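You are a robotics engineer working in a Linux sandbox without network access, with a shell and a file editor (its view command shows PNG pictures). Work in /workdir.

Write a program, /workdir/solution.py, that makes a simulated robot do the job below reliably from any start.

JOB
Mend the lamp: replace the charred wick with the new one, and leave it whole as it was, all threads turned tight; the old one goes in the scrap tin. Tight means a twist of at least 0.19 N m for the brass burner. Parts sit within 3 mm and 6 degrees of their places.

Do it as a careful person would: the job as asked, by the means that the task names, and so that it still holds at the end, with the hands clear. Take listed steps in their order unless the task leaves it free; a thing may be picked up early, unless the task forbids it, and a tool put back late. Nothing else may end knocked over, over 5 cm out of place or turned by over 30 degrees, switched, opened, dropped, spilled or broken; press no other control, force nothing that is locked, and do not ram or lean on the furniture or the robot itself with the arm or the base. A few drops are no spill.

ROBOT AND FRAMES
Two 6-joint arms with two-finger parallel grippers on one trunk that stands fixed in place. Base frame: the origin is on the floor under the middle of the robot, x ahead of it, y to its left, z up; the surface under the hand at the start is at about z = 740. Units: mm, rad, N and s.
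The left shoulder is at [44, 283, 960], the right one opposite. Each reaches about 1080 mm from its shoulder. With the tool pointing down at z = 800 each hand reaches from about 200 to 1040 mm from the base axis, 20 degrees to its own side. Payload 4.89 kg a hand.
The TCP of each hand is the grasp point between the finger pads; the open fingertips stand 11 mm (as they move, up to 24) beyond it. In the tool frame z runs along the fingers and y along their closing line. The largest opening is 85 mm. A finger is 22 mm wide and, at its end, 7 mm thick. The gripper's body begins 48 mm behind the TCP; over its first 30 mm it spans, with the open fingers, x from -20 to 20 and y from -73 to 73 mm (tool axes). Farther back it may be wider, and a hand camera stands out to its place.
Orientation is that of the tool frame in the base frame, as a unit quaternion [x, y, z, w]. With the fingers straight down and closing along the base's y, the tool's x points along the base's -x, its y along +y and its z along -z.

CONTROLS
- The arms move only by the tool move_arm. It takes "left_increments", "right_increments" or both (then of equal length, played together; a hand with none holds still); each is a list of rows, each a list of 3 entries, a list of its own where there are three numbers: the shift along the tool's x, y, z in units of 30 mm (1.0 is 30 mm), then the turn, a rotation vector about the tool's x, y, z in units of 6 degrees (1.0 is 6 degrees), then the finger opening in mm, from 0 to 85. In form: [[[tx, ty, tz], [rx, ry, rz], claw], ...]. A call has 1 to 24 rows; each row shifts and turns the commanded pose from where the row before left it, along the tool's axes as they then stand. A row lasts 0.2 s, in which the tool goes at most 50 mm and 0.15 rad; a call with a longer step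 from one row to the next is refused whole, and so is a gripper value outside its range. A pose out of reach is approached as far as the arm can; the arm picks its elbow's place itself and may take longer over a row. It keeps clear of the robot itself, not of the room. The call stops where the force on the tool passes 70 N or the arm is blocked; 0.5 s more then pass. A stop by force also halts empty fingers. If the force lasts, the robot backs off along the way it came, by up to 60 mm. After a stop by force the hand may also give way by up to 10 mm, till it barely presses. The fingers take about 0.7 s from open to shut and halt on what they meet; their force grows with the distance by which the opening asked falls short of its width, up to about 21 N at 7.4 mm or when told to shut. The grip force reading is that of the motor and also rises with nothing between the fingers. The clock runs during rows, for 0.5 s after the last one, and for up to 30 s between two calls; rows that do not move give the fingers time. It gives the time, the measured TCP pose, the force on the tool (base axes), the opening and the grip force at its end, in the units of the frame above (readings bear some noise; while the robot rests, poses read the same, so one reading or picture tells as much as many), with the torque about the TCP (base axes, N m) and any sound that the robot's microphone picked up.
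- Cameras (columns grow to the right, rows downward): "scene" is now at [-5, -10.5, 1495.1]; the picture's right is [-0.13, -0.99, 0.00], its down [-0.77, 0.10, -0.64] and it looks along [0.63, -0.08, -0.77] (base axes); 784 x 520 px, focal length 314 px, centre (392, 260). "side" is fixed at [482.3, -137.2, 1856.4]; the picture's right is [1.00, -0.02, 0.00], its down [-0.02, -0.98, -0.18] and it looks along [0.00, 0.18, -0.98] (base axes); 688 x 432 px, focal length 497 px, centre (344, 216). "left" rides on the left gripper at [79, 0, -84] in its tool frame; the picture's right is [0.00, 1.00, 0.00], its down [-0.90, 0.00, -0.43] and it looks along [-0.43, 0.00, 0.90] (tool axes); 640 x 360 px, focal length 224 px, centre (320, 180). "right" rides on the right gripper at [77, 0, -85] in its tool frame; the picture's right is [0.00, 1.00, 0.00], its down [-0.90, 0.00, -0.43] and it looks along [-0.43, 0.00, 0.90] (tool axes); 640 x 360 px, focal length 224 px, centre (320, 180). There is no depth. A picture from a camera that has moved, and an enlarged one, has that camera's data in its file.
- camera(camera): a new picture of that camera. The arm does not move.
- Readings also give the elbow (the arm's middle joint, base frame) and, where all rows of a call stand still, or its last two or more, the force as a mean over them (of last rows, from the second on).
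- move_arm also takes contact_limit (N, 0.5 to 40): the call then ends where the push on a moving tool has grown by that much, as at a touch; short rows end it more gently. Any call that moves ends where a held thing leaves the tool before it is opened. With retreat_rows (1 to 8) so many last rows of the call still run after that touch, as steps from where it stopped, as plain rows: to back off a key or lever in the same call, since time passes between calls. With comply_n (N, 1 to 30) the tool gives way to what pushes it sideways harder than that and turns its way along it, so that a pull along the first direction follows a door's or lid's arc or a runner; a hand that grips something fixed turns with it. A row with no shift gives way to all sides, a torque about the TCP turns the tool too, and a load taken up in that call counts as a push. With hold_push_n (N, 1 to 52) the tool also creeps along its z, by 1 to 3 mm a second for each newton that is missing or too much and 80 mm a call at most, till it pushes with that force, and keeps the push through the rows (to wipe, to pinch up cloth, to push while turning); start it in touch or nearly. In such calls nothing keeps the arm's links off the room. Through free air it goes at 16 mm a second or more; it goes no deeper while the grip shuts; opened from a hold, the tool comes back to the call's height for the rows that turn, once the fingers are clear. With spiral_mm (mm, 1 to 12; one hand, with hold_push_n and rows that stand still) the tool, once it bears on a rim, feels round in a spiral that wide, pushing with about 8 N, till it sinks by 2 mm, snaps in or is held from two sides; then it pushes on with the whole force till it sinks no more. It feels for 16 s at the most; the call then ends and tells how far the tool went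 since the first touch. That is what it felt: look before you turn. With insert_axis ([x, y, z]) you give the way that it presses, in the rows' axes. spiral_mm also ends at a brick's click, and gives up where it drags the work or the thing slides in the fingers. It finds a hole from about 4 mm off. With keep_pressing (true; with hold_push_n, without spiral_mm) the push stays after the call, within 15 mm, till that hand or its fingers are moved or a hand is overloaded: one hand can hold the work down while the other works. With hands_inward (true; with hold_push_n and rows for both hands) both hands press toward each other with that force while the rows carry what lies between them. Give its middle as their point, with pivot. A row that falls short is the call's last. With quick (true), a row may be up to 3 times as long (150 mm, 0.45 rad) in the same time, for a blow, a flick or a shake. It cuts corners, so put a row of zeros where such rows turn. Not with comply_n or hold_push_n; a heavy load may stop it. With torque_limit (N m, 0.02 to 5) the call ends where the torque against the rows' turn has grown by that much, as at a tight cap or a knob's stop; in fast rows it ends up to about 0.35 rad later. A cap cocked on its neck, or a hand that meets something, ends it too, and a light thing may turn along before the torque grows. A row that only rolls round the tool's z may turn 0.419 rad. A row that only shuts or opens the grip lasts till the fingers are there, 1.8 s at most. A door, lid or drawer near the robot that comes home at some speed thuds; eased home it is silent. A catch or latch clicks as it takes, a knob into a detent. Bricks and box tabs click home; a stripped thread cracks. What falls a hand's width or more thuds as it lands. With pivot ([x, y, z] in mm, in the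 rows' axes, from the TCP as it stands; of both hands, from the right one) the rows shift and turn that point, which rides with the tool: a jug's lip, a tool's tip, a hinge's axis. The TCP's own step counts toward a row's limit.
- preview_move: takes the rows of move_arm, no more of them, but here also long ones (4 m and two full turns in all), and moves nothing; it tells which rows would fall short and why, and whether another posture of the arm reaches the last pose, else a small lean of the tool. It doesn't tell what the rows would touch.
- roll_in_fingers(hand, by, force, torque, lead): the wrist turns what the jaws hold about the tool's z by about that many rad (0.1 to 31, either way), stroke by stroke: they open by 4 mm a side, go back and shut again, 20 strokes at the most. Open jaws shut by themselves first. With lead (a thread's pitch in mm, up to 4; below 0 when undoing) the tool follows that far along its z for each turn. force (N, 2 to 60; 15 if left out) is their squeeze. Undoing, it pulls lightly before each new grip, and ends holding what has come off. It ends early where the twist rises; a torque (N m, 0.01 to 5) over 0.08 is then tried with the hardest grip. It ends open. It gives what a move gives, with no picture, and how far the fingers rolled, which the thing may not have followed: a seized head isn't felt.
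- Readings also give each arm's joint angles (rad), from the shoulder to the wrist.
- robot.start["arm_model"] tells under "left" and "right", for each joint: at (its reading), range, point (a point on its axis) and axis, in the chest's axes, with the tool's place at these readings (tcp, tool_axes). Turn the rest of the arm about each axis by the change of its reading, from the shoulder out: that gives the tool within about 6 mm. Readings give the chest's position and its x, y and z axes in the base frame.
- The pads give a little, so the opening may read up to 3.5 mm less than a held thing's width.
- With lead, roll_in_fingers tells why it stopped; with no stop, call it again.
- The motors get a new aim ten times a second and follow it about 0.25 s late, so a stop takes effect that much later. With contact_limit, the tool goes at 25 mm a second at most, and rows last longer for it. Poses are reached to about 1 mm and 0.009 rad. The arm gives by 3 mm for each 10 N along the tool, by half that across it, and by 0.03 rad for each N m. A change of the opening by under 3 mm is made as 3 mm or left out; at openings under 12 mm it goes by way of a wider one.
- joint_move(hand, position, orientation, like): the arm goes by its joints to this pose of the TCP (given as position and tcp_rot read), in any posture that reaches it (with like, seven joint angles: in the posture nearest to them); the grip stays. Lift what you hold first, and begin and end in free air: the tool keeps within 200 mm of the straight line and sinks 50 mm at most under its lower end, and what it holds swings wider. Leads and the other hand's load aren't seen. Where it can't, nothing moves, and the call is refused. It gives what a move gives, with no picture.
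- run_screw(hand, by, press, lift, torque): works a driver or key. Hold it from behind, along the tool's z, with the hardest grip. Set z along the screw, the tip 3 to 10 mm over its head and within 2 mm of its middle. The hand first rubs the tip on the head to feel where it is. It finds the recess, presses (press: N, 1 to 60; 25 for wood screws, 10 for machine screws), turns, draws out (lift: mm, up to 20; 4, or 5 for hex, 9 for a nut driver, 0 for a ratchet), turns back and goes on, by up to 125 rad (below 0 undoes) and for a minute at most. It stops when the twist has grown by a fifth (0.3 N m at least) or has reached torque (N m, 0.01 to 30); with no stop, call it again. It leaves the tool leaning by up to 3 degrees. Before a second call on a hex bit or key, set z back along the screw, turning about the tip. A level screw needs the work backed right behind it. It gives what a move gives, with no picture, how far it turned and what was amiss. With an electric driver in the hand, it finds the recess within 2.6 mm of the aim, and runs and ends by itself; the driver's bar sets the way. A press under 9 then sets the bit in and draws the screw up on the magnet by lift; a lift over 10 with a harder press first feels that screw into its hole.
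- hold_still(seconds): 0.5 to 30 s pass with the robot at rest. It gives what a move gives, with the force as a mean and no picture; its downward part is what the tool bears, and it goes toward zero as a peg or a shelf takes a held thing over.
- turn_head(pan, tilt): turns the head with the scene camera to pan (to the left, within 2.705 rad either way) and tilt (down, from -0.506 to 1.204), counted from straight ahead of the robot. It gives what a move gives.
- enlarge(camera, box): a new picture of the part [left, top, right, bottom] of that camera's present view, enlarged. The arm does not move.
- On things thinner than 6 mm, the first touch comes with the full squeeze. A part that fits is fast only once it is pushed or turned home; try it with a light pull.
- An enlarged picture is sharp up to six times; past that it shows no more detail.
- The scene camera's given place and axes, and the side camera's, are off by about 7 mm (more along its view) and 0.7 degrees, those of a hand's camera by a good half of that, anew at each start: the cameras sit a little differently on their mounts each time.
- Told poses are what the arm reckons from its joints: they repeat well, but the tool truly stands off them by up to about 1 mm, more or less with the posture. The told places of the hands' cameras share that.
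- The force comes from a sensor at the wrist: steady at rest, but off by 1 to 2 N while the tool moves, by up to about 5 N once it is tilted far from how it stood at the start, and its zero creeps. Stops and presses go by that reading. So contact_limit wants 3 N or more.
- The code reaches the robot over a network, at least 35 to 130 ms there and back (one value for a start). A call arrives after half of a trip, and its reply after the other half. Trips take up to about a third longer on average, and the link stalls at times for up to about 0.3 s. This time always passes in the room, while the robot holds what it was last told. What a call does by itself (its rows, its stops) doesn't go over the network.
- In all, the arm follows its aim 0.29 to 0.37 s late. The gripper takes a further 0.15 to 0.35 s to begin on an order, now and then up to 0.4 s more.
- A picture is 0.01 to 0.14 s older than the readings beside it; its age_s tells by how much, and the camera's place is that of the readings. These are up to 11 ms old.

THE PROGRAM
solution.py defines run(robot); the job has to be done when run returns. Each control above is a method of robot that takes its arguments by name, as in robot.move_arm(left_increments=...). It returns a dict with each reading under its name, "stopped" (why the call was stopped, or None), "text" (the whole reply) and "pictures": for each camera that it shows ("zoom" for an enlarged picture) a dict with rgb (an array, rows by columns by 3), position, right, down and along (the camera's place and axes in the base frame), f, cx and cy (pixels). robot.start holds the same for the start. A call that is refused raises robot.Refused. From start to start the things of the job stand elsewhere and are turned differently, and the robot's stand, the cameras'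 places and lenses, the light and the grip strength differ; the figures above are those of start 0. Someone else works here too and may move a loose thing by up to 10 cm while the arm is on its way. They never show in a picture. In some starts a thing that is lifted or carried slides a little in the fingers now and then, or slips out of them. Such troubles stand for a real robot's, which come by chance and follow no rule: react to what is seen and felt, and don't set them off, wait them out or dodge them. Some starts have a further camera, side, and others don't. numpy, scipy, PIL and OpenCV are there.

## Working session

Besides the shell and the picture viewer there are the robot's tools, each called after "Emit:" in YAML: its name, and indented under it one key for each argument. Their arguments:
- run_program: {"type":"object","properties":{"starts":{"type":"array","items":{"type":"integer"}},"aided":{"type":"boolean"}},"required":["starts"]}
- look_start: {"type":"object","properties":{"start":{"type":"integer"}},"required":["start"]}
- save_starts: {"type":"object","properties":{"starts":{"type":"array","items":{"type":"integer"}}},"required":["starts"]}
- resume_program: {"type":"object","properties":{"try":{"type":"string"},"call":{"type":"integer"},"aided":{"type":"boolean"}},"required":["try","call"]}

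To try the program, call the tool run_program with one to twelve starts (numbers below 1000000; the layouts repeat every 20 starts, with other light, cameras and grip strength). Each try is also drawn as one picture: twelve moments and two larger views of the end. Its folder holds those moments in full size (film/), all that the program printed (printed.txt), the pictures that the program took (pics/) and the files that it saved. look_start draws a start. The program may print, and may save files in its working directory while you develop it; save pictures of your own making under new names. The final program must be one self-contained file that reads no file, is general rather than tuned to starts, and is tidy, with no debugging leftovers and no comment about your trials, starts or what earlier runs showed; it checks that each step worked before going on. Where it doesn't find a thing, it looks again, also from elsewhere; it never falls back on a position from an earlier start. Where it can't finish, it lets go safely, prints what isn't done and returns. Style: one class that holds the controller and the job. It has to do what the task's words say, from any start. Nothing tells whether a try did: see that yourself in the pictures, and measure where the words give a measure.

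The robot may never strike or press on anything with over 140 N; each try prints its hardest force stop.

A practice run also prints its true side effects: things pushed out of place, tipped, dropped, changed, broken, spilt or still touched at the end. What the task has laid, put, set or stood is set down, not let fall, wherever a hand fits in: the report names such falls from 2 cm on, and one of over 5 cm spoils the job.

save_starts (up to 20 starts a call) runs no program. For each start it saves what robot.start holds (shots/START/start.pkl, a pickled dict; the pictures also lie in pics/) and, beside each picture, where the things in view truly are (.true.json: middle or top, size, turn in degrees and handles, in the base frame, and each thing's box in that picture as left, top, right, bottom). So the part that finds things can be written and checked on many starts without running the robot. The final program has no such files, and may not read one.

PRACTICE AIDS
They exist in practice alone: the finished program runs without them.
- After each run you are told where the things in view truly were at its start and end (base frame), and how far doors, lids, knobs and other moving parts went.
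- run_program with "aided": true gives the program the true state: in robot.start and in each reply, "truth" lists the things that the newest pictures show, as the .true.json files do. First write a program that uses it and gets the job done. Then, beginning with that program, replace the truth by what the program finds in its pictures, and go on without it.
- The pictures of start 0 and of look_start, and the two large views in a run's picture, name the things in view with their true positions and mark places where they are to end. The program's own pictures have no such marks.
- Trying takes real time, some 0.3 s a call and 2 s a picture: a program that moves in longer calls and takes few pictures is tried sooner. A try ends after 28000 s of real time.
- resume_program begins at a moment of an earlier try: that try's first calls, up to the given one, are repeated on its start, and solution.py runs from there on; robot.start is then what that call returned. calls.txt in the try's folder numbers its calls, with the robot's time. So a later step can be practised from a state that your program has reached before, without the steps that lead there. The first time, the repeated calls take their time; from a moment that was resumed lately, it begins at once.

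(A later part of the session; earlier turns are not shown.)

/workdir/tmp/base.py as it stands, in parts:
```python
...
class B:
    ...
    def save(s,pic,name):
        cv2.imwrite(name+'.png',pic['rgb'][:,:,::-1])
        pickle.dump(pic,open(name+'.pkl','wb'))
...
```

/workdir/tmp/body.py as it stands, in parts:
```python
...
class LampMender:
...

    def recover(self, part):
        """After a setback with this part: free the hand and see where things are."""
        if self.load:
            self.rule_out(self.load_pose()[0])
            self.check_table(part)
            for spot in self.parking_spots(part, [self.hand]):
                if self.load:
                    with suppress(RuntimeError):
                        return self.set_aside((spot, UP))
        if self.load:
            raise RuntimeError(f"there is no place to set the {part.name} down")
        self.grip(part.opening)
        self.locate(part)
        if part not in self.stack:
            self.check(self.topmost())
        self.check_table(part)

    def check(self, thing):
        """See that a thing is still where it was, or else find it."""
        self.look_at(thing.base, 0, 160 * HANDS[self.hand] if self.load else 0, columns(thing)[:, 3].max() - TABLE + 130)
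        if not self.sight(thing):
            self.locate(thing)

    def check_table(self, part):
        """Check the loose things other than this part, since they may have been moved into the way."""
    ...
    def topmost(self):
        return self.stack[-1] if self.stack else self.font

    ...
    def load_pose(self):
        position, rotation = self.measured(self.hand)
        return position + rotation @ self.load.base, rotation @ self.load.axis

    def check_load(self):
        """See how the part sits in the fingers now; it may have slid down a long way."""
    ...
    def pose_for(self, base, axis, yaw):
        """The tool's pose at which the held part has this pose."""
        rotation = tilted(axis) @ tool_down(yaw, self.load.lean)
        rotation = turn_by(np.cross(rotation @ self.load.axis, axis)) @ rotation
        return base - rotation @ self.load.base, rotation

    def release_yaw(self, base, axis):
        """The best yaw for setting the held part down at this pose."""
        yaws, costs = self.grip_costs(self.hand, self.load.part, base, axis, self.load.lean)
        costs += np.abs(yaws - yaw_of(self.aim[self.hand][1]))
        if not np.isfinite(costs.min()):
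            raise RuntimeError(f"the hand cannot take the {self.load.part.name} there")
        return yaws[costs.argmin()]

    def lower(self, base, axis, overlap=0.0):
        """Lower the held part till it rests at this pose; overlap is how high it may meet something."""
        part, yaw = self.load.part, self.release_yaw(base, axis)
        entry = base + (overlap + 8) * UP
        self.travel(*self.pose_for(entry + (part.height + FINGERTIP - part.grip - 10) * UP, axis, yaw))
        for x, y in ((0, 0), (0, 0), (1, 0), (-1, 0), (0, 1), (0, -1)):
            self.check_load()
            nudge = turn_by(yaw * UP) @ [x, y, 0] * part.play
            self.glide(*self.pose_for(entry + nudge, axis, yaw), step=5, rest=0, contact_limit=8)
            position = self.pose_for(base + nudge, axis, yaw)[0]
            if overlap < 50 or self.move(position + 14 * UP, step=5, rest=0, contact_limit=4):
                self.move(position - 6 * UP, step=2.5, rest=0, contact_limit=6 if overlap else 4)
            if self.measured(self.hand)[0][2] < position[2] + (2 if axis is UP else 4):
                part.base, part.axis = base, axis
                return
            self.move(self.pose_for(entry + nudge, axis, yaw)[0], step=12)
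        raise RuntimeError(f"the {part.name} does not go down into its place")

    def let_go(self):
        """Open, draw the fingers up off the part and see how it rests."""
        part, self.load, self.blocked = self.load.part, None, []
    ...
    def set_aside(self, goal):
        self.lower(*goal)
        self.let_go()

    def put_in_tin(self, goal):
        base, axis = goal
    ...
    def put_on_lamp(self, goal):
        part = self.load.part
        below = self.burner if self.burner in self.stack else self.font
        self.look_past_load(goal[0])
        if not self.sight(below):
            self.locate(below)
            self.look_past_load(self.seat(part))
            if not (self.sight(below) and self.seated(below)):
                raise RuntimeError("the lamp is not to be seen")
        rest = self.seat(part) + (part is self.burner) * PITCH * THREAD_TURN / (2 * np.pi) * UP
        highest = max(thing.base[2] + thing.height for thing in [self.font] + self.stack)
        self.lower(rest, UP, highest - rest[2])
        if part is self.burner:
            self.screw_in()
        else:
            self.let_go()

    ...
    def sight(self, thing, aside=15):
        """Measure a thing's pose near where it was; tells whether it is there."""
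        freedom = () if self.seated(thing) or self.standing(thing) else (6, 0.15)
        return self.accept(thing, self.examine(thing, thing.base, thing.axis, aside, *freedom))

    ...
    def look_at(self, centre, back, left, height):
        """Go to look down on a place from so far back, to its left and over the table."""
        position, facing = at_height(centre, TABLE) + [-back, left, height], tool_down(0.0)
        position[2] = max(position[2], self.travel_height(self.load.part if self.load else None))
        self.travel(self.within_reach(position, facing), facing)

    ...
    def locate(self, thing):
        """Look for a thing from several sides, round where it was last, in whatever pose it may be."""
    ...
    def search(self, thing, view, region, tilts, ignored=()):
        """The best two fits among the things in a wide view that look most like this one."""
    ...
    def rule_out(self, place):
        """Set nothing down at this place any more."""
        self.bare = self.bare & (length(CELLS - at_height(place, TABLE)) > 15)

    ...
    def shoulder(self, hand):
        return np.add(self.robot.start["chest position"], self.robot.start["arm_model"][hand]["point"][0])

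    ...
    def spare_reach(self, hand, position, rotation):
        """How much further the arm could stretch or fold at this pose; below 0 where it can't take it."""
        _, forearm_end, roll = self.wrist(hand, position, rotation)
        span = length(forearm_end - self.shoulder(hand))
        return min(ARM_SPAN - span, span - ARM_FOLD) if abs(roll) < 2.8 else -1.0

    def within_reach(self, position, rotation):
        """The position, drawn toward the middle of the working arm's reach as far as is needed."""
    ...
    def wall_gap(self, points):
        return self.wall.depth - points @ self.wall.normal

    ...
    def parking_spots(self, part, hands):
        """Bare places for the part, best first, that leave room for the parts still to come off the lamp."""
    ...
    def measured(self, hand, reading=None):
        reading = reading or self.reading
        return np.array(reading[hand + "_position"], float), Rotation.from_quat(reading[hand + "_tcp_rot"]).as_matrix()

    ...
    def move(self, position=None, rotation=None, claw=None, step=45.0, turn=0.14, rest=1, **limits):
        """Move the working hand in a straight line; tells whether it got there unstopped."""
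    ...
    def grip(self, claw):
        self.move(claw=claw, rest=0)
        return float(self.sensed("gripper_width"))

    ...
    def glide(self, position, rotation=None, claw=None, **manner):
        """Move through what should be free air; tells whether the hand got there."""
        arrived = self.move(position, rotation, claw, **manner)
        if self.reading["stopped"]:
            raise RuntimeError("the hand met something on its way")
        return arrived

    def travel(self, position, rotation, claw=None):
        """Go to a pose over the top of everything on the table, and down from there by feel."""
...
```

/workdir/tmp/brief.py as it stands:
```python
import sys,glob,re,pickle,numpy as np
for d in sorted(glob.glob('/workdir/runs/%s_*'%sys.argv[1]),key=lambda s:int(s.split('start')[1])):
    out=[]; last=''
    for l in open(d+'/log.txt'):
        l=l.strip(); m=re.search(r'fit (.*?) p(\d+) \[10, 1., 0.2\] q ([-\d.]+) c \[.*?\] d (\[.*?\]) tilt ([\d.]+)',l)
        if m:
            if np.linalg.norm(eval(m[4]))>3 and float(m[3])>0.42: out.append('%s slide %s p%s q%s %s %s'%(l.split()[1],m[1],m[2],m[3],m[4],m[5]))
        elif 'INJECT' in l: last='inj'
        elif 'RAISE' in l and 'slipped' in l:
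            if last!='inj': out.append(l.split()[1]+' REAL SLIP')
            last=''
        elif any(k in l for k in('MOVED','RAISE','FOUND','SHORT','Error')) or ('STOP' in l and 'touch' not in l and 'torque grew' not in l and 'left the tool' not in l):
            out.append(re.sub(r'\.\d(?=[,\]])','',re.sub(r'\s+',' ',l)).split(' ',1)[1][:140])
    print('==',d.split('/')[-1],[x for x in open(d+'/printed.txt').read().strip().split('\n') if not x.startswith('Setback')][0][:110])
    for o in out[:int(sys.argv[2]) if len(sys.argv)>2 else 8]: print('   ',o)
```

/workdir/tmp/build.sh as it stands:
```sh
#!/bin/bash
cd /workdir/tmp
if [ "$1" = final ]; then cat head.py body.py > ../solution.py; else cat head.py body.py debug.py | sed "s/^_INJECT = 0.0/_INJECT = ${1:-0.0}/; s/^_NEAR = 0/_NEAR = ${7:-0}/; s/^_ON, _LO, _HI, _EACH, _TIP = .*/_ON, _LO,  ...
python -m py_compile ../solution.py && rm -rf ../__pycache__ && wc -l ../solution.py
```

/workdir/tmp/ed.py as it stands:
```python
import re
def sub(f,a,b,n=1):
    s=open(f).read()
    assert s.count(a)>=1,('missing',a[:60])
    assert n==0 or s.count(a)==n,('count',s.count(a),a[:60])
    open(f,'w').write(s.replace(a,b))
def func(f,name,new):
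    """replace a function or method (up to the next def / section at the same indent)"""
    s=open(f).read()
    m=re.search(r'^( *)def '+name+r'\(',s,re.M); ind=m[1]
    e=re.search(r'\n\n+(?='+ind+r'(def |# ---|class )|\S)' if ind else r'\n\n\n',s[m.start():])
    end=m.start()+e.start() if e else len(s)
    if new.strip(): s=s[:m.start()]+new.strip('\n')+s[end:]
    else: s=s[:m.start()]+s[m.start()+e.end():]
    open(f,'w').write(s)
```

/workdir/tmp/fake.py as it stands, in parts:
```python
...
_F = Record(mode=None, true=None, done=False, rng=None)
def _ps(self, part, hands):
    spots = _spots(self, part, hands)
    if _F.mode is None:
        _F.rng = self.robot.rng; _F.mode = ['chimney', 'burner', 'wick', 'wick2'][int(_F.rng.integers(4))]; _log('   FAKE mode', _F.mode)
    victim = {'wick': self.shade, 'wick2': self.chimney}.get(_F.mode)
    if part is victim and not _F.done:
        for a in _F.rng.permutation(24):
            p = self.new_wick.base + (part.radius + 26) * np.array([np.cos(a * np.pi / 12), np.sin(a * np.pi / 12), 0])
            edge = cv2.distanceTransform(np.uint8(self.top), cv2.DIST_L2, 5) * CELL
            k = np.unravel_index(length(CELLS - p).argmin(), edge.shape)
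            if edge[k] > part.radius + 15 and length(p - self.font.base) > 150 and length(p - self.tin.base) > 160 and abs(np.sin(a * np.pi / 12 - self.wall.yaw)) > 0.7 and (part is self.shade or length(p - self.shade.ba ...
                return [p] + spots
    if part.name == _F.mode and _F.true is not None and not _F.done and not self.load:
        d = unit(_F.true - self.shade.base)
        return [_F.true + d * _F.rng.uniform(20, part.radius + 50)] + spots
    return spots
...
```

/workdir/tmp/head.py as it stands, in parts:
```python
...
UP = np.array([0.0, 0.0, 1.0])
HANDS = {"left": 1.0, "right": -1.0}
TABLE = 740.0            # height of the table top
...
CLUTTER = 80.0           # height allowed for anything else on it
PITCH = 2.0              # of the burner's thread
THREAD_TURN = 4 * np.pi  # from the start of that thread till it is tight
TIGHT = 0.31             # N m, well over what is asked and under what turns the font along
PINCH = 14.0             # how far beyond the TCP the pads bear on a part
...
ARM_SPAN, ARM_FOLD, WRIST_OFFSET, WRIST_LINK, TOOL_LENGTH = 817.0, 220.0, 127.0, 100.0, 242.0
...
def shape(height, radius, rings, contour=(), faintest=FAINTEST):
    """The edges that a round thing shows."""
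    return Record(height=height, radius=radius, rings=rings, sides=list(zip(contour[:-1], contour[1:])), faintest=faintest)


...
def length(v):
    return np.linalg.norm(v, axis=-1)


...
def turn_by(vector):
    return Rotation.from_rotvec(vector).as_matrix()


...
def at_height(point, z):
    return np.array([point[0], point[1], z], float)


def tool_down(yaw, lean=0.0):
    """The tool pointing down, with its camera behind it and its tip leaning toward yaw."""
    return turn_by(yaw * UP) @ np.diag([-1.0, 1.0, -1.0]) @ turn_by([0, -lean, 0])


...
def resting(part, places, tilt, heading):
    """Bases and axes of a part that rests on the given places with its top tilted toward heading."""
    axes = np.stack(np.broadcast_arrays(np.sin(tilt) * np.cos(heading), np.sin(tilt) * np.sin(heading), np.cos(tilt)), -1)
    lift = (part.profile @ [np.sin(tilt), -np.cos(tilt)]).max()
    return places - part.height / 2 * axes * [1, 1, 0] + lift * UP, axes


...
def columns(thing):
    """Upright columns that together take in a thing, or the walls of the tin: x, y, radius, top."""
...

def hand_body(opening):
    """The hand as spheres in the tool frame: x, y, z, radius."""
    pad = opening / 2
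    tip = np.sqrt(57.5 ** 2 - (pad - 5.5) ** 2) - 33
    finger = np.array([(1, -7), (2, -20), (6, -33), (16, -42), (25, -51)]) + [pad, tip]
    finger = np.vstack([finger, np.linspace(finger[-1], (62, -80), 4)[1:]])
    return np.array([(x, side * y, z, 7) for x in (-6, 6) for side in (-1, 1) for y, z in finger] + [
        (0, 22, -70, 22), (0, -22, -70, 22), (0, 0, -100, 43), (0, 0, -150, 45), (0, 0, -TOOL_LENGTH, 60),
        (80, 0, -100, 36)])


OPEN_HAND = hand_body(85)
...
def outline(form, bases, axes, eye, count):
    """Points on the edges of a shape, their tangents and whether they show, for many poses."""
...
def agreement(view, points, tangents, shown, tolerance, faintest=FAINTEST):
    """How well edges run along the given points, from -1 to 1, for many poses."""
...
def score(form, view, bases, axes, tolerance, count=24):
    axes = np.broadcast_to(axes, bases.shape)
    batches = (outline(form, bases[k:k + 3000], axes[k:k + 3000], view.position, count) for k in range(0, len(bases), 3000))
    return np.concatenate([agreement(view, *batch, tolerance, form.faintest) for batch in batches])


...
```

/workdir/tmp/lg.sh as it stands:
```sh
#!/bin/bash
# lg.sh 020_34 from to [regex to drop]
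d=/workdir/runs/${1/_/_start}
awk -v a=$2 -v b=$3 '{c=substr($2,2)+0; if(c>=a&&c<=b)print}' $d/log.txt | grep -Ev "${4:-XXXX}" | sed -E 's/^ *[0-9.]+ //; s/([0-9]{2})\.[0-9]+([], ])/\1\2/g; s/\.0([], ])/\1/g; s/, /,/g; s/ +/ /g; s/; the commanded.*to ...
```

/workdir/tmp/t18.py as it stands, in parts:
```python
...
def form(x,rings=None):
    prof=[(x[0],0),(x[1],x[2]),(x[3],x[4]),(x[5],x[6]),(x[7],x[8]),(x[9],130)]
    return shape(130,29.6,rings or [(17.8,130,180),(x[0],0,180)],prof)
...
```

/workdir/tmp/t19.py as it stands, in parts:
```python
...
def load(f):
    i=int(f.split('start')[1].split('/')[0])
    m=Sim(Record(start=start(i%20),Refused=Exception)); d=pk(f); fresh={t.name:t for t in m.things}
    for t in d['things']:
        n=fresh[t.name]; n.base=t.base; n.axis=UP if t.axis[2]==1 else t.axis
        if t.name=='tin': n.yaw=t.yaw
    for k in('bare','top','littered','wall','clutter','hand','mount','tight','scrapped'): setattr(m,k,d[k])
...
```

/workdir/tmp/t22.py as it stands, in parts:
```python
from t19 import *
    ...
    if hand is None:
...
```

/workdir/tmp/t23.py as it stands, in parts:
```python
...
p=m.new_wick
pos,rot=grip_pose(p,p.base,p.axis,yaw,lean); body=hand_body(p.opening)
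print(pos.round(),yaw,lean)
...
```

Emit:
run_program:
  starts: [0]
  aided: true

```text
start 0: the program ran to its end; ended at 9 s after 9 calls; force stops 0; side effects: none; picture: runs/030_start0/film.png
truly, at the start (base frame, mm): oil lamp font middle [538.0, -63.0, 797.0], turned -9.0 degrees; wick middle [459.0, 134.0, 755.0], turned -170.0 degrees; glass chimney middle [538.0, -63.0, 896.0], turned -9.0 degrees; milk glass shade middle [538.0, -63.0, 890.0], turned -9.0 degrees; brass burner middle [538.0, -63.0, 842.0], turned -9.0 degrees; scrap tin top [676.0, -242.0, 744.0], turned -119.0 degrees; scrap tin middle [676.0, -242.0, 751.0], turned -119.0 degrees; tree leaflet middle [876.0, -219.0, 873.0], turned 90.0 degrees; scrolled arm middle [633.0, -557.0, 781.0], turned 0.0 degrees; brass stem middle [495.0, -530.0, 762.0], turned -90.0 degrees; scrolled arm middle [633.0, -599.0, 781.0], turned 0.0 degrees; lamp leaflet middle [874.0, 209.0, 873.0], turned -90.0 degrees; scrolled arm middle [633.0, -641.0, 781.0], turned 0.0 degrees; slotted rail middle [627.0, -620.0, 757.0], turned -90.0 degrees; ruby bead middle [495.0, -597.0, 754.0], turned -90.0 degrees
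truly, at the end (base frame, mm): oil lamp font middle [538.0, -63.0, 797.0], turned -9.0 degrees; wick middle [459.0, 134.0, 755.0], turned -170.0 degrees; glass chimney middle [538.0, -63.0, 896.0], turned -9.0 degrees; milk glass shade middle [538.0, -63.0, 890.0], turned -9.0 degrees; brass burner middle [538.0, -63.0, 842.0], turned -9.0 degrees; scrap tin top [676.0, -242.0, 744.0], turned -119.0 degrees; scrap tin middle [676.0, -242.0, 751.0], turned -119.0 degrees; tree leaflet middle [876.0, -219.0, 873.0], turned 90.0 degrees; scrolled arm middle [633.0, -557.0, 781.0], turned 0.0 degrees; brass stem middle [495.0, -530.0, 762.0], turned -90.0 degrees; scrolled arm middle [633.0, -599.0, 781.0], turned 0.0 degrees; scrolled arm middle [633.0, -641.0, 781.0], turned 0.0 degrees; slotted rail middle [627.0, -620.0, 757.0], turned -90.0 degrees; ruby bead middle [495.0, -597.0, 754.0], turned -90.0 degrees
```

```bash
cd /workdir/tmp && python -c "
from PIL import Image
ims=[Image.open('../runs/030_start0/%s.png'%n).convert('RGB') for n in 'abc']
ims=[i.resize((int(i.size[0]*480/i.size[1]),480)) for i in ims]
m=Image.new('RGB',(sum(i.size[0] for i in ims),480)); x=0
for i in ims: m.paste(i,(x,0)); x+=i.size[0]
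m.save('m.png')"
```

```text
(no output)
```

View /workdir/tmp/m.png

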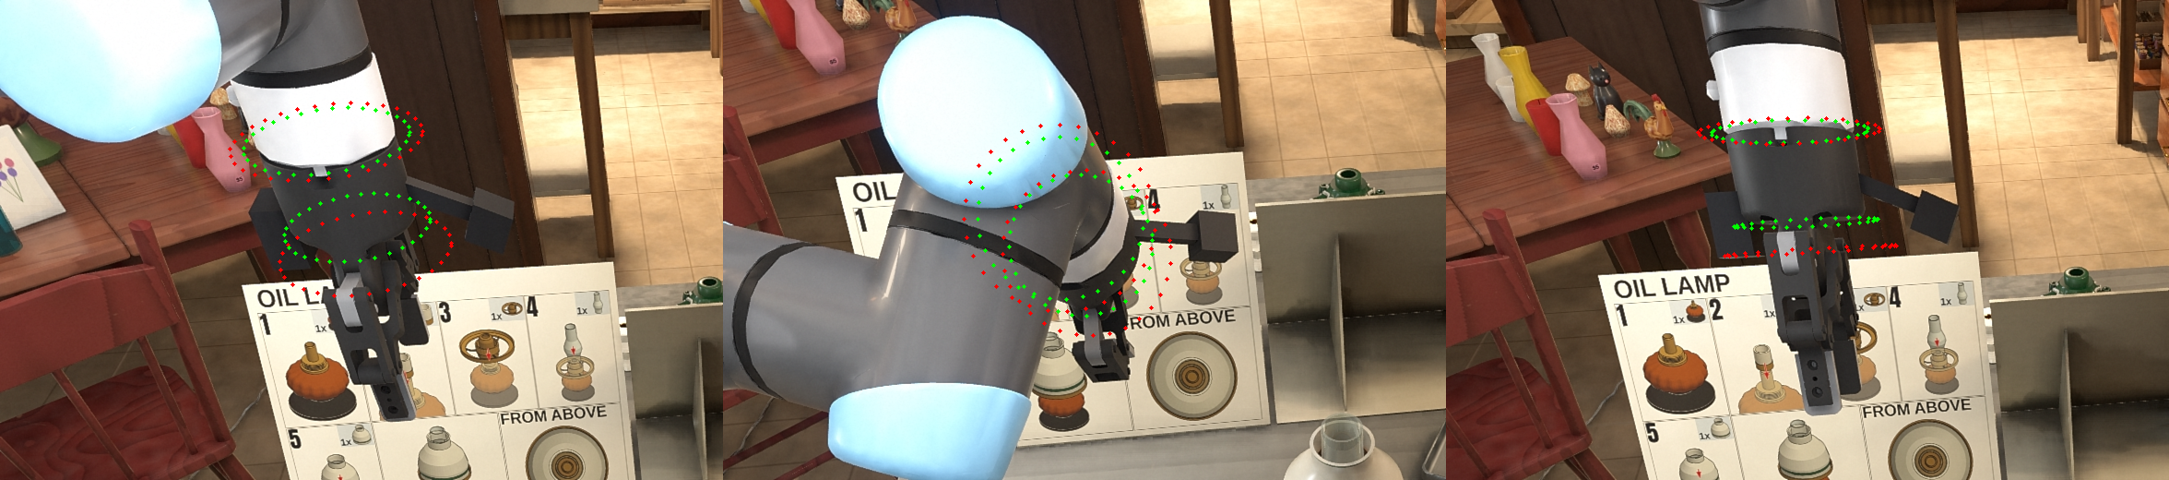

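```bash
cd /workdir/tmp && python - <<'EOF'
from ed import *
func('head.py','hand_body','''def hand_body(opening):
    """The hand as spheres in the tool frame: x, y, z, radius."""
    pad = opening / 2
    tip = np.sqrt(57.5 ** 2 - (pad - 5.5) ** 2) - 33
    finger = np.array([(1, -7), (2, -20), (6, -33), (16, -42), (25, -51)]) + [pad, tip]
    finger = np.vstack([finger, np.linspace(finger[-1], (62, -80), 4)[1:]])
    fingers = [(x, side * y, z, 7) for x in (-6, 6) for side in (-1, 1) for y, z in finger]
    housing = [(0, 22, -70, 22), (0, -22, -70, 22), (0, 0, -100, 43), (0, 0, -150, 45), (0, 0, -TOOL_LENGTH, 60)]
    camera_and_box = [(80, 0, -102, 30), (-40, 12, -95, 19), (-40, -12, -95, 19)]
    return np.array(fingers + housing + camera_and_box)
''')
sub('fake.py',"['chimney', 'burner', 'wick', 'wick2'][int(_F.rng.integers(4))]","['chimney', 'burner'][int(_F.rng.integers(2))]")
sub('fake.py',"uniform(20, part.radius + 50)","uniform(20, part.radius + 35)")
EOF
python t23.py; python t22.py | head -8; ./build.sh 0.0 && cat fake.py >> ../solution.py
```

```text
[618. 339. 778.] 1.31 0.14
    chimney [618. 397. 740.] [(np.float64(-2.1), [-40.0, 12.0, -95.0, 19.0]), (np.float64(6.6), [-40.0, -12.0, -95.0, 19.0]), (np.float64(12.6), [0.0, 0.0, -100.0, 43.0]), (np.float64(13.2), [-6.0, 25.0, 14.0, 7.0])] in tool [-69.  15. -83.]
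020_start34/state_060 [735.  -8. 777.] -0.16 1.83
    shade [760.  79. 740.] 0.5 [-6. 31. 12.  7.]
    new plan 
020_start32/state_165 [700. 244. 778.] 1.31 0.14
    font [751. 157. 740.] 6.3 [  6. -49. -30.   7.]
    chimney [722. 293. 740.] -5.3 [-40. -12. -95.  19.]
    new plan ('left', np.float64(1.5707963267948966), np.float64(0.2617993877991494))
020_start34/state_344 [615. 295. 774.] -1.57 2.23
1495 ../solution.py
```

Emit:
run_program:
  starts: [31,32,33,34,35,36]
  aided: true

```text
start 31: the program ran to its end; ended at 417 s after 227 calls; force stops 0; side effects: none; picture: runs/031_start31/film.png
truly, at the start (base frame, mm): oil lamp font middle [644.0, 59.0, 797.0], turned -127.0 degrees; wick middle [651.0, 282.0, 755.0], turned -124.0 degrees; glass chimney middle [644.0, 59.0, 896.0], turned -127.0 degrees; milk glass shade middle [644.0, 59.0, 890.0], turned -127.0 degrees; brass burner middle [644.0, 59.0, 842.0], turned -127.0 degrees; scrap tin top [626.0, -322.0, 744.0], turned -102.0 degrees; scrap tin middle [626.0, -322.0, 751.0], turned -102.0 degrees
truly, at the end (base frame, mm): oil lamp font middle [644.0, 59.0, 797.0], turned -126.0 degrees; wick middle [644.0, 59.0, 842.0], turned -124.0 degrees; glass chimney middle [644.0, 59.0, 896.0], turned -124.0 degrees; milk glass shade middle [643.0, 60.0, 891.0], turned -127.0 degrees; brass burner middle [644.0, 59.0, 843.0], turned -42.0 degrees; charred wick middle [627.0, -324.0, 759.0], turned -128.0 degrees; scrap tin top [626.0, -322.0, 744.0], turned -102.0 degrees; lamp leaflet middle [964.0, 212.0, 873.0], turned -90.0 degrees; brass stem middle [595.0, -530.0, 762.0], turned -90.0 degrees
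Setback: the hand met something on its way.
The lamp is mended.
real 684 s, cpu 32 s, robot 417 s, pics 69, calls 227

start 32: the program ran to its end; ended at 435 s after 238 calls; force stops 0; side effects: none; picture: runs/031_start32/film.png
truly, at the start (base frame, mm): oil lamp font middle [752.0, 157.0, 797.0], turned -105.0 degrees; wick middle [670.0, 278.0, 755.0], turned 105.0 degrees; glass chimney middle [752.0, 157.0, 896.0], turned -105.0 degrees; milk glass shade middle [752.0, 157.0, 890.0], turned -105.0 degrees; brass burner middle [752.0, 157.0, 842.0], turned -105.0 degrees; scrap tin top [752.0, -188.0, 744.0], turned -66.0 degrees; scrap tin middle [752.0, -188.0, 751.0], turned -66.0 degrees; lamp leaflet middle [1024.0, 309.0, 873.0], turned -90.0 degrees
truly, at the end (base frame, mm): oil lamp font middle [676.0, 147.0, 797.0], turned -107.0 degrees; wick middle [676.0, 147.0, 842.0], turned 106.0 degrees; glass chimney middle [677.0, 147.0, 896.0], turned -106.0 degrees; milk glass shade middle [677.0, 147.0, 891.0], turned -105.0 degrees; brass burner middle [676.0, 147.0, 843.0], turned -11.0 degrees; charred wick middle [752.0, -186.0, 759.0], turned -105.0 degrees; scrap tin top [752.0, -188.0, 744.0], turned -66.0 degrees
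Setback: the shade is not where it was.
The lamp is mended.
real 732 s, cpu 32 s, robot 435 s, pics 76, calls 238

start 33: the program ran to its end; ended at 458 s after 254 calls; force stops 0; side effects: none; picture: runs/031_start33/film.png
truly, at the start (base frame, mm): oil lamp font middle [718.0, 61.0, 797.0], turned -77.0 degrees; wick middle [779.0, -126.0, 755.0], turned -150.0 degrees; glass chimney middle [718.0, 61.0, 896.0], turned -77.0 degrees; milk glass shade middle [718.0, 61.0, 890.0], turned -77.0 degrees; brass burner middle [718.0, 61.0, 842.0], turned -77.0 degrees; scrap tin top [816.0, -299.0, 744.0], turned -77.0 degrees; scrap tin middle [816.0, -299.0, 751.0], turned -77.0 degrees
truly, at the end (base frame, mm): oil lamp font middle [718.0, 61.0, 797.0], turned -76.0 degrees; wick middle [718.0, 61.0, 842.0], turned -152.0 degrees; glass chimney middle [717.0, 61.0, 896.0], turned -74.0 degrees; milk glass shade middle [719.0, 61.0, 891.0], turned -76.0 degrees; brass burner middle [718.0, 61.0, 843.0], turned 18.0 degrees; charred wick middle [814.0, -299.0, 759.0], turned -65.0 degrees; scrap tin top [816.0, -299.0, 744.0], turned -77.0 degrees; lamp leaflet middle [1024.0, 209.0, 873.0], turned -90.0 degrees
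Setback: the hand met something on its way.
The lamp is mended.
real 792 s, cpu 45 s, robot 458 s, pics 83, calls 254

start 34: the program ran to its end; ended at 436 s after 239 calls; force stops 0; side effects: none; picture: runs/031_start34/film.png
truly, at the start (base frame, mm): oil lamp font middle [625.0, 197.0, 797.0], turned -90.0 degrees; wick middle [718.0, 273.0, 755.0], turned 143.0 degrees; glass chimney middle [625.0, 197.0, 896.0], turned -90.0 degrees; milk glass shade middle [625.0, 197.0, 890.0], turned -90.0 degrees; brass burner middle [625.0, 197.0, 842.0], turned -90.0 degrees; scrap tin top [728.0, -105.0, 744.0], turned -118.0 degrees; scrap tin middle [728.0, -105.0, 751.0], turned -118.0 degrees
truly, at the end (base frame, mm): oil lamp font middle [624.0, 197.0, 797.0], turned -89.0 degrees; wick middle [625.0, 197.0, 842.0], turned 143.0 degrees; glass chimney middle [625.0, 197.0, 896.0], turned -91.0 degrees; milk glass shade middle [625.0, 197.0, 891.0], turned -91.0 degrees; brass burner middle [624.0, 197.0, 843.0], turned 7.0 degrees; charred wick middle [725.0, -105.0, 759.0], turned -91.0 degrees; scrap tin top [728.0, -105.0, 744.0], turned -118.0 degrees; brass stem middle [595.0, -430.0, 762.0], turned -90.0 degrees; ruby bead middle [595.0, -497.0, 754.0], turned -90.0 degrees; lamp leaflet middle [974.0, 309.0, 873.0], turned -90.0 degrees
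Setback: the hand met something on its way.
The lamp is mended.
real 709 s, cpu 50 s, robot 436 s, pics 78, calls 239

start 35: the program ran to its end; ended at 469 s after 259 calls; force stops 0; side effects: none; picture: runs/031_start35/film.png
truly, at the start (base frame, mm): oil lamp font middle [761.0, 141.0, 797.0], turned -74.0 degrees; wick middle [642.0, 265.0, 755.0], turned -102.0 degrees; glass chimney middle [761.0, 141.0, 896.0], turned -74.0 degrees; milk glass shade middle [761.0, 141.0, 890.0], turned -74.0 degrees; brass burner middle [761.0, 141.0, 842.0], turned -74.0 degrees; scrap tin top [679.0, -197.0, 744.0], turned -116.0 degrees; scrap tin middle [679.0, -197.0, 751.0], turned -116.0 degrees; brass stem middle [595.0, -380.0, 762.0], turned -90.0 degrees; lamp leaflet middle [974.0, 359.0, 873.0], turned -90.0 degrees
truly, at the end (base frame, mm): oil lamp font middle [761.0, 141.0, 797.0], turned -74.0 degrees; wick middle [761.0, 140.0, 842.0], turned -103.0 degrees; glass chimney middle [760.0, 140.0, 896.0], turned -72.0 degrees; milk glass shade middle [762.0, 141.0, 891.0], turned -75.0 degrees; brass burner middle [761.0, 141.0, 843.0], turned 20.0 degrees; charred wick middle [677.0, -195.0, 759.0], turned -73.0 degrees; scrap tin top [679.0, -197.0, 744.0], turned -116.0 degrees; lamp leaflet middle [974.0, 359.0, 873.0], turned -90.0 degrees; tree leaflet middle [976.0, -69.0, 873.0], turned 90.0 degrees; brass stem middle [595.0, -380.0, 762.0], turned -90.0 degrees; ruby bead middle [595.0, -447.0, 754.0], turned -90.0 degrees; brass hub middle [595.0, -535.0, 754.0], turned -90.0 degrees
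Setback: the shade is not where it was.
Setback: the shade slipped out of the fingers.
The lamp is mended.
real 790 s, cpu 41 s, robot 469 s, pics 80, calls 259

start 36: the program ran to its end; ended at 435 s after 252 calls; force stops 0; side effects: none; picture: runs/031_start36/film.png
truly, at the start (base frame, mm): oil lamp font middle [765.0, -78.0, 797.0], turned -39.0 degrees; wick middle [708.0, 194.0, 755.0], turned -130.0 degrees; glass chimney middle [765.0, -78.0, 896.0], turned -39.0 degrees; milk glass shade middle [765.0, -78.0, 890.0], turned -39.0 degrees; brass burner middle [765.0, -78.0, 842.0], turned -39.0 degrees; scrap tin top [711.0, -249.0, 744.0], turned -85.0 degrees; scrap tin middle [711.0, -249.0, 751.0], turned -85.0 degrees; brass stem middle [645.0, -530.0, 762.0], turned -90.0 degrees
truly, at the end (base frame, mm): oil lamp font middle [765.0, -78.0, 797.0], turned -37.0 degrees; wick middle [765.0, -78.0, 842.0], turned -129.0 degrees; glass chimney middle [765.0, -78.0, 896.0], turned 5.0 degrees; milk glass shade middle [766.0, -79.0, 891.0], turned -40.0 degrees; brass burner middle [765.0, -78.0, 843.0], turned 47.0 degrees; charred wick middle [709.0, -249.0, 759.0], turned -24.0 degrees; scrap tin top [711.0, -249.0, 744.0], turned -85.0 degrees; scrap tin middle [711.0, -249.0, 751.0], turned -85.0 degrees; tree leaflet middle [1026.0, -219.0, 873.0], turned 90.0 degrees
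Setback: the chimney slipped out of the fingers.
Setback: the hand met something on its way.
The lamp is mended.
real 749 s, cpu 40 s, robot 435 s, pics 80, calls 252
```

```bash
cd /workdir/tmp && python brief.py 031 9 | cut -c1-150; for s in 32 35; do grep -E "FAKE|plan|STOP.*touch" ../runs/031_start$s/log.txt | head -9 | cut -c1-130 | sed -E 's/ +/ /g; s/stopped|\(.*hand\): touch//'; done
```

```text
== 031_start31 The lamp is mended.
    c51 RAISE the hand met something on its way
    c61 FOUND shade [776, 175, 792] axis [0, 0, 1] truth [776, 176, 792] 0 stack 2
    c141 slide new wick check_load p47 q0.43 [0.7, -0.3, 16.2] 1.14
== 031_start32 The lamp is mended.
    c117 MOVED oil lamp font [751, 157, 797] -> [676, 147, 797] tilt 0 since c116
    c131 FOUND font [676, 146, 797] axis [0, 0, 1] truth [676, 147, 797] 0 stack 0
    c203 RAISE the shade is not where it was
    c210 FOUND shade [808, 392, 792] axis [0, 0, 1] truth [809, 393, 792] 0 stack 3
== 031_start33 The lamp is mended.
    c87 RAISE the hand met something on its way
    c106 FOUND shade [801, 223, 792] axis [0, 0, 1] truth [801, 224, 792] 0 stack 1
    c109 slide burner check_load p40 q0.66 [2.4, 0.6, -6.9] 6.39
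== 031_start34 The lamp is mended.
    c87 MOVED milk glass shade [602, 31, 792] -> [603, 12, 792] tilt 0 since c86
    c87 RAISE the hand met something on its way
    c109 FOUND shade [602, 13, 792] axis [0, 0, 1] truth [603, 12, 792] 0 stack 1
== 031_start35 The lamp is mended.
    c35 slide shade check_load p17 q0.64 [-0.5, 0.1, -6.0] 0.24
    c50 MOVED milk glass shade [656, 448, 792] -> [656, 465, 792] tilt 0 since c49
    c146 slide burner check_load p47 q0.63 [0.2, -0.5, -3.9] 0.4
    c205 RAISE the shade is not where it was
    c212 FOUND shade [655, 472, 792] axis [0, 0, 1] truth [656, 472, 792] 0 stack 3
    c224 REAL SLIP
    c231 FOUND shade [663, 479, 792] axis [0, 0, 1] truth [663, 480, 792] 0 stack 3
    c248 slide shade check_load p76 q0.53 [-0.3, -0.3, -3.0] 0.29
== 031_start36 The lamp is mended.
    c49 REAL SLIP
    c56 FOUND chimney [767, -74, 896] axis [0, 0, 1] truth [765, -78, 896] 0 stack 3
    c67 FOUND shade [648, 47, 792] axis [0, 0, 1] truth [648, 46, 792] 0 stack 3
    c77 RAISE the hand met something on its way
    c87 slide chimney check_load p38 q0.75 [3.2, 2.3, -1.3] 1.08
    c183 slide burner check_load p63 q0.6 [1.1, -0.3, -4.9] 0.17
 37.3 c25 FAKE mode burner
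 37.3 c25 < plan shade [[808.0, 392.0, 740.0], [0.0, 0.0, 1.0]] = ['left', 0.0, 0.0]
 68.3 c38 STOP row 6 ; the commanded pose now lies on the row's line, as far along as the tool got [809.1, 3
 72.2 c41 FAKE shade [808.4, 392.3, 740.0] -> [808.4, 492.3, 740.0]
 72.2 c41 < plan chimney [[840.0, 312.0, 740.0], [0.0, 0.0, 1.0]] = ['left', 0.0, 0.0]
 98.7 c54 STOP row 6 ; the commanded pose now lies on the row's line, as far along as the tool got [838.9, 3
 102.5 c57 < plan burner [[808.4, 362.6, 740.0], [0.0, 0.0, 1.0]] [0.0] = None
 102.5 c57 < plan burner [[656.0, 0.0, 740.0], [0.0, 0.0, 1.0]] [0.0] = ['left', 0.0, 0.0]
 178.0 c91 STOP row 6 ; the commanded pose now lies on the row's line, as far along as the tool got [656.1, -
 36.0 c25 FAKE mode chimney
 36.0 c25 < plan shade [[656.0, 448.0, 740.0], [0.0, 0.0, 1.0]] = ['left', 0.0, 0.0]
 65.2 c37 STOP row 6 ; the commanded pose now lies on the row's line, as far along as the tool got [656.9, 4
 68.6 c40 FAKE shade [656.2, 448.1, 740.0] -> [656.2, 548.1, 740.0]
 68.6 c40 < plan chimney [[656.2, 389.1, 740.0], [0.0, 0.0, 1.0]] = ['left', 0.0, 0.0]
 95.0 c53 STOP row 6 ; the commanded pose now lies on the row's line, as far along as the tool got [655.2, 3
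 98.6 c56 < plan burner [[624.0, 16.0, 740.0], [0.0, 0.0, 1.0]] [0.0] = ['left', 0.0, 0.0]
 170.2 c89 STOP row 6 ; the commanded pose now lies on the row's line, as far along as the tool got [624.6, 1
 173.8 c92 < plan charred wick [[677.5, -197.0, 744.0], [0.0, 0.0, 1.0]] = ['left', 0.0, 0.0]
```

```bash
cd /workdir/tmp && cat > t24.py <<'EOF'
import glob,re,collections
n=collections.Counter()
for f in sorted(glob.glob('/workdir/runs/0[23]*/log.txt')):
    L=open(f).read().split('\n'); part=None
    for k,l in enumerate(L):
        if '> pick' in l: part=' '.join(l.split('> pick ')[1].split()[:-3])
        if re.search(r'c\d+ +at \[',l):
            ok='touch' in L[k-1]; n[part,ok]+=1
            if not ok: print(f.split('/')[3],l[:60],part,[x.split()[2:] for x in L[k-8:k] if '> lower' in x][-1:], '|', re.sub(r'\s+',' ',L[k-1])[:110])
print(n)
EOF
python t24.py | cut -c1-260; ./lg.sh 031_32 112 133 "XXXX" | cut -c1-130; sed -n '114,119p' ../runs/031_start32/calls.txt
```

```text
020_start34  339.7 c181      at [586.1, 360.8, 860.0] F [0.1, -0.3, -1.9 shade [['>', 'lower', '[584.0,', '360.0,', '740.0]', '[0.0,', '0.0,', '1.0]']] |  336.2 c179 fit shade check_load p72 [10, 12, 0.2] q 0.33 c [598.6, 352.4, 790.2] d [24.3, -11.7, -9.4] ti
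021_start106  179.2 c109      at [545.9, -134.1, 778.8] F [-0.3, 0.5, 0.0 charred wick [['>', 'lower', '[548.5,', '-132.5,', '744.0]', '[0.0,', '0.0,', '1.0]', '12']] |  174.8 c107 fit charred wick check_load p33 [10, 12, 0.2] q 0.44 c [552.3, -131.8, 781.9] d
021_start107  176.2 c111      at [865.1, -101.6, 783.0] F [-1.3, 1.1, 5.1 charred wick [['>', 'lower', '[875.5,', '-104.0,', '744.0]', '[0.0,', '0.0,', '1.0]', '12']] |  172.1 c109 fit charred wick check_load p35 [10, 12, 0.2] q 0.63 c [878.6, -105.2, 781.4] d
022_start38  246.1 c155      at [759.4, -148.8, 771.1] F [-0.2, -0.8, 3. charred wick [['>', 'lower', '[747.9,', '-166.1,', '756.6]', '[0.71,', '0.71,', '0.0]', '12']] |  241.8 c153 fit charred wick check_load p56 [10, 12, 0.2] q 0.56 c [761.5, -154.4, 779.6] 
025_start38  181.5 c98      at [567.4, -55.4, 853.6] F [-0.4, -5.1, 0.5] chimney [['>', 'lower', '[584.0,', '-64.0,', '740.0]', '[0.0,', '0.0,', '1.0]']] |  177.1 c96 fit chimney check_load p51 [10, 10, 0.2] q 0.51 c [589.7, -68.3, 835.9] d [5.9, -4.3, 10.0] t
026_start50  251.3 c152      at [756.5, -172.3, 771.7] F [-0.7, 0.4, 1.7 charred wick [['>', 'lower', '[737.0,', '-176.0,', '756.6]', '[1.0,', '0.0,', '0.0]', '12']] |  246.5 c150 fit charred wick check_load p53 [10, 10, 0.2] q 0.42 c [758.8, -177.2, 778.8] d 
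Counter({('shade', True): 117, ('chimney', True): 110, ('burner', True): 106, ('new wick', True): 62, ('charred wick', True): 49, ('charred wick', False): 4, ('shade', False): 1, ('chimney', False): 1})
c112 STOP row 11 (left hand): touch [748,-185,782] F [0.2,0.2,1.5] Tz 0.01 w 25.6
c112 at [748,-185,782] F [0.2,0.2,1.5]
c112 > let_go
c113 < grip 48 = 48.4
c115 fit charred wick let_go p37 [6,6,0.12] q 0.57 c [752,-186,759] d [-0.11,0.14,0.11] tilt 0.4 ERR [-0.01,-0.38,0.11] ttilt 0
c115 > bring new wick put_on_lamp
c115 < plan new wick [[751,156,827],[0,0,1]] = ['left',0,0]
c115 > pick new wick left 0 0.0
c117 MOVED oil lamp font [751,157,797] -> [676,147,797] tilt 0 since c116
c119 fit new wick sight p38 [15] q 0.69 c [670,277,755] d [-0,0.23,0] tilt 0 ERR [0.09,-0.59,0] ttilt 0
c121 fit new wick sight p39 [8] q 0.56 c [670,277,755] d [0.12,0.11,0] tilt 0 ERR [0.22,-0.48,0] ttilt 0
c122 < grip 0 = 24.4
c123 fit new wick sight p40 [8] q 0.53 c [670,276,755] d [0.11,-0.72,0] tilt 0 ERR [0.32,-0.2,0] ttilt 0
c126 fit font sight p41 [15] q 0.04 c [741,144,797] d [-9.8,-11,0] tilt 0 ERR [65,-2.3,0.5] ttilt 0
c126 > locate font
c129 fit font search p43 [10] q 0.59 c [676,146,797] d [-0.22,-0.19,0] tilt 0 ERR [0.19,-0.06,0.5] ttilt 0
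c130 fit font search p44 [10] q 0.14 c [859,147,797] d [2.8,-2.9,0] tilt 0 ERR [183,0.5,0.5] ttilt 0
c131 fit font search p45 [10] q 0.07 c [779,325,797] d [-3.6,-4,0] tilt 0 ERR [103,178,0.5] ttilt 0
c131 FOUND font [676,146,797] axis [0,0,1] truth [676,147,797] 0 stack 0
c133 fit font sight p46 [15] q 0.76 c [676,147,797] d [0.14,0.21,0] tilt 0 ERR [0.33,0.15,0.5] ttilt 0
c133 > lower [676,147,827] [0,0,1] 28.0
114 216.9 s move_arm
115 217.1 s enlarge
116 219.1 s move_arm
117 222.1 s move_arm
118 225.9 s move_arm
119 226.0 s enlarge
```

```bash
cd /workdir/tmp && python - <<'EOF'
from ed import *
func('body.py','recover','''    def recover(self, part):
        """After a setback with this part: free the hand and see where things are."""
        if self.load:
            self.rule_out(self.load_pose()[0])
            with suppress(RuntimeError):
                self.check_others(part)
            for spot in self.parking_spots(part, [self.hand]):
                if self.load:
                    with suppress(RuntimeError):
                        return self.set_aside((spot, UP))
        if self.load:
            raise RuntimeError(f"there is no place to set the {part.name} down")
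        self.grip(part.opening)
        self.locate(part)
        self.check_others(part)
''')
func('body.py','check','''    def check(self, thing):
        """See that a thing is still where it was, or else find it."""
        aside = 160 * HANDS[self.hand] if self.load else 0
        self.look_at(thing.base, 0, aside, columns(thing)[:, 3].max() - TABLE + 130)
        if not self.sight(thing):
            self.locate(thing)
''')
func('body.py','check_table','''    def check_others(self, part):
        """Check the things other than this part, since they may have been moved or knocked."""
        for thing in [self.tin] + self.wanted:
            if thing is not part and thing not in self.stack:
                with suppress(RuntimeError):
                    self.check(thing)
        if part not in self.stack:
            self.check(self.topmost())
''')
func('body.py','lower','''    def lower(self, base, axis, overlap=0.0):
        """Lower the held part till it is felt to rest at this pose; overlap is how high it may meet something."""
        part, yaw = self.load.part, self.release_yaw(base, axis)
        entry = base + (overlap + 8) * UP
        self.travel(*self.pose_for(entry + (part.height + FINGERTIP - part.grip - 10) * UP, axis, yaw))
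        for x, y in ((0, 0), (0, 0), (1, 0), (-1, 0), (0, 1), (0, -1)):
            self.check_load()
            nudge = turn_by(yaw * UP) @ [x, y, 0] * part.play
            self.glide(*self.pose_for(entry + nudge, axis, yaw), step=5, rest=0, contact_limit=8)
            position = self.pose_for(base + nudge, axis, yaw)[0]
            if overlap < 50 or self.move(position + 14 * UP, step=5, rest=0, contact_limit=4):
                self.move(position - 20 * UP, step=2.5, rest=0, contact_limit=6 if overlap else 4)
            if not self.reading["stopped"]:
                raise RuntimeError(f"there is nothing under the {part.name}")
            if self.measured(self.hand)[0][2] < position[2] + (2 if axis is UP else 4):
                part.base, part.axis = base, axis
                return
            self.move(self.pose_for(entry + nudge, axis, yaw)[0], step=12)
        raise RuntimeError(f"the {part.name} does not go down into its place")
''')
sub('body.py','''        self.let_go()
        self.scrapped = self.in_tin''','''        self.let_go()
        self.check(self.tin)
        self.scrapped = self.in_tin''')
EOF
grep -n "def lower" -A22 body.py | head -5
```

```text
274:    def lower(self, base, axis, overlap=0.0):
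275-        """Lower the held part till it is felt to rest at this pose; overlap is how high it may meet something."""
276-        part, yaw = self.load.part, self.release_yaw(base, axis)
277-        entry = base + (overlap + 8) * UP
278-        self.travel(*self.pose_for(entry + (part.height + FINGERTIP - part.grip - 10) * UP, axis, yaw))
```

```bash
cd /workdir/tmp && python - <<'EOF'
from ed import *
sub('body.py','''            if overlap < 50 or self.move(position + 14 * UP, step=5, rest=0, contact_limit=4):
''','''            if overlap > 50:
                self.move(position + 14 * UP, step=5, rest=0, contact_limit=4)
            if not self.reading["stopped"]:
''')
func('body.py','recover','''    def recover(self, part):
        """After a setback with this part: free the hand and see where things are."""
        if self.load:
            self.rule_out(self.load_pose()[0])
            with suppress(RuntimeError):
                self.check_others(part)
            if self.unload(part):
                return
        if self.load:
            raise RuntimeError(f"there is no place to set the {part.name} down")
        self.grip(part.opening)
        self.locate(part)
        self.check_others(part)

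    def unload(self, part):
        """Set the held part down wherever there is room; tells whether that went well."""
        for spot in self.parking_spots(part, [self.hand]):
            if self.load:
                with suppress(RuntimeError):
                    self.set_aside((spot, UP))
                    return True
        return False
''')
sub('body.py','''        if self.load:
            with suppress(RuntimeError):
                self.move(at_height''','''        if self.load and not self.unload(self.load.part) and self.load:
            with suppress(RuntimeError):
                self.move(at_height''')
sub('body.py','''        if self.load and not self.unload(self.load.part) and self.load:
''','''        if self.load:
            self.unload(self.load.part)
        if self.load:
''')
# long lines
sub('head.py','''    return Record(height=height, radius=radius, rings=rings, sides=list(zip(contour[:-1], contour[1:])), faintest=faintest)
''','''    sides = list(zip(contour[:-1], contour[1:]))
    return Record(height=height, radius=radius, rings=rings, sides=sides, faintest=faintest)
''')
sub('head.py','''    axes = np.stack(np.broadcast_arrays(np.sin(tilt) * np.cos(heading), np.sin(tilt) * np.sin(heading), np.cos(tilt)), -1)
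''','''    axes = np.sin(tilt) * np.stack([np.cos(heading), np.sin(heading), 0 * heading], -1) + np.cos(tilt) * UP
''')
sub('head.py','''    batches = (outline(form, bases[k:k + 3000], axes[k:k + 3000], view.position, count) for k in range(0, len(bases), 3000))
    return np.concatenate([agreement(view, *batch, tolerance, form.faintest) for batch in batches])
''','''    batches = [slice(k, k + 3000) for k in range(0, len(bases), 3000)]
    edges = (outline(form, bases[batch], axes[batch], view.position, count) for batch in batches)
    return np.concatenate([agreement(view, *batch, tolerance, form.faintest) for batch in edges])
''')
EOF
awk 'length>120{print FILENAME":"FNR": "$0}' head.py body.py
```

```text
body.py:354:         best = max(sides, key=lambda p: min(self.spare_reach(self.hand, p, rotation), self.wall_gap(p) - part.radius, 30)
body.py:388:             return np.clip(base[2] + PITCH * turned / (2 * np.pi), seat, seat + PITCH * THREAD_TURN / (2 * np.pi)) - base[2]
body.py:698:             if slant > 1.42 or any(length(position - p) < 12 and np.trace(r.T @ rotation) > 2.8 for p, r in self.blocked):
body.py:829:             self.travel(at_height(self.shoulder(self.hand) + [330, 30 * HANDS[self.hand], 0], TABLE + 400), tool_down(0.0))
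```

```bash
cd /workdir/tmp && python - <<'EOF'
from ed import *
sub('body.py','''        best = max(sides, key=lambda p: min(self.spare_reach(self.hand, p, rotation), self.wall_gap(p) - part.radius, 30)
                   - 0.01 * length(p - self.aim[self.hand][0]))
        self.travel(self.within_reach(best, rotation), rotation)
''','''
        def merit(side):
            room = min(self.spare_reach(self.hand, side, rotation), self.wall_gap(side) - part.radius, 30)
            return room - 0.01 * length(side - self.aim[self.hand][0])

        self.travel(self.within_reach(max(sides, key=merit), rotation), rotation)
''')
sub('body.py','''np.clip(base[2] + PITCH * turned / (2 * np.pi), seat, seat + PITCH * THREAD_TURN / (2 * np.pi)) - base[2]''','''np.clip(base[2] + LEAD * turned, seat, seat + LEAD * THREAD_TURN) - base[2]''')
sub('body.py','''PITCH * THREAD_TURN / (2 * np.pi) * UP''','''LEAD * THREAD_TURN * UP''')
sub('head.py','''PITCH = 2.0              # of the burner's thread
THREAD_TURN = 4 * np.pi  # from the start of that thread till it is tight
''','''LEAD = 1 / np.pi         # how far the burner's thread takes it for each rad
THREAD_TURN = 4 * np.pi  # from where that thread catches till it is tight
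''')
sub('body.py','''            if slant > 1.42 or any(length(position - p) < 12 and np.trace(r.T @ rotation) > 2.8 for p, r in self.blocked):
''','''            blocked = any(length(position - p) < 12 and np.trace(r.T @ rotation) > 2.8 for p, r in self.blocked)
            if slant > 1.42 or blocked:
''')
sub('body.py','''            self.travel(at_height(self.shoulder(self.hand) + [330, 30 * HANDS[self.hand], 0], TABLE + 400), tool_down(0.0))
''','''            idle = self.shoulder(self.hand) + [330, 30 * HANDS[self.hand], 0]
            self.travel(at_height(idle, TABLE + 400), tool_down(0.0))
''')
EOF
grep -n "PITCH\|check_table\|check_lamp" head.py body.py debug.py; ./build.sh final; python -m pyflakes ../solution.py 2>&1 | head; python -m pycodestyle --max-line-length=120 ../solution.py 2>&1 | head -5; ./build.sh 0.0
```

```text
1391 ../solution.py
python3.13: No module named pyflakes
python3.13: No module named pycodestyle
1518 ../solution.py
```

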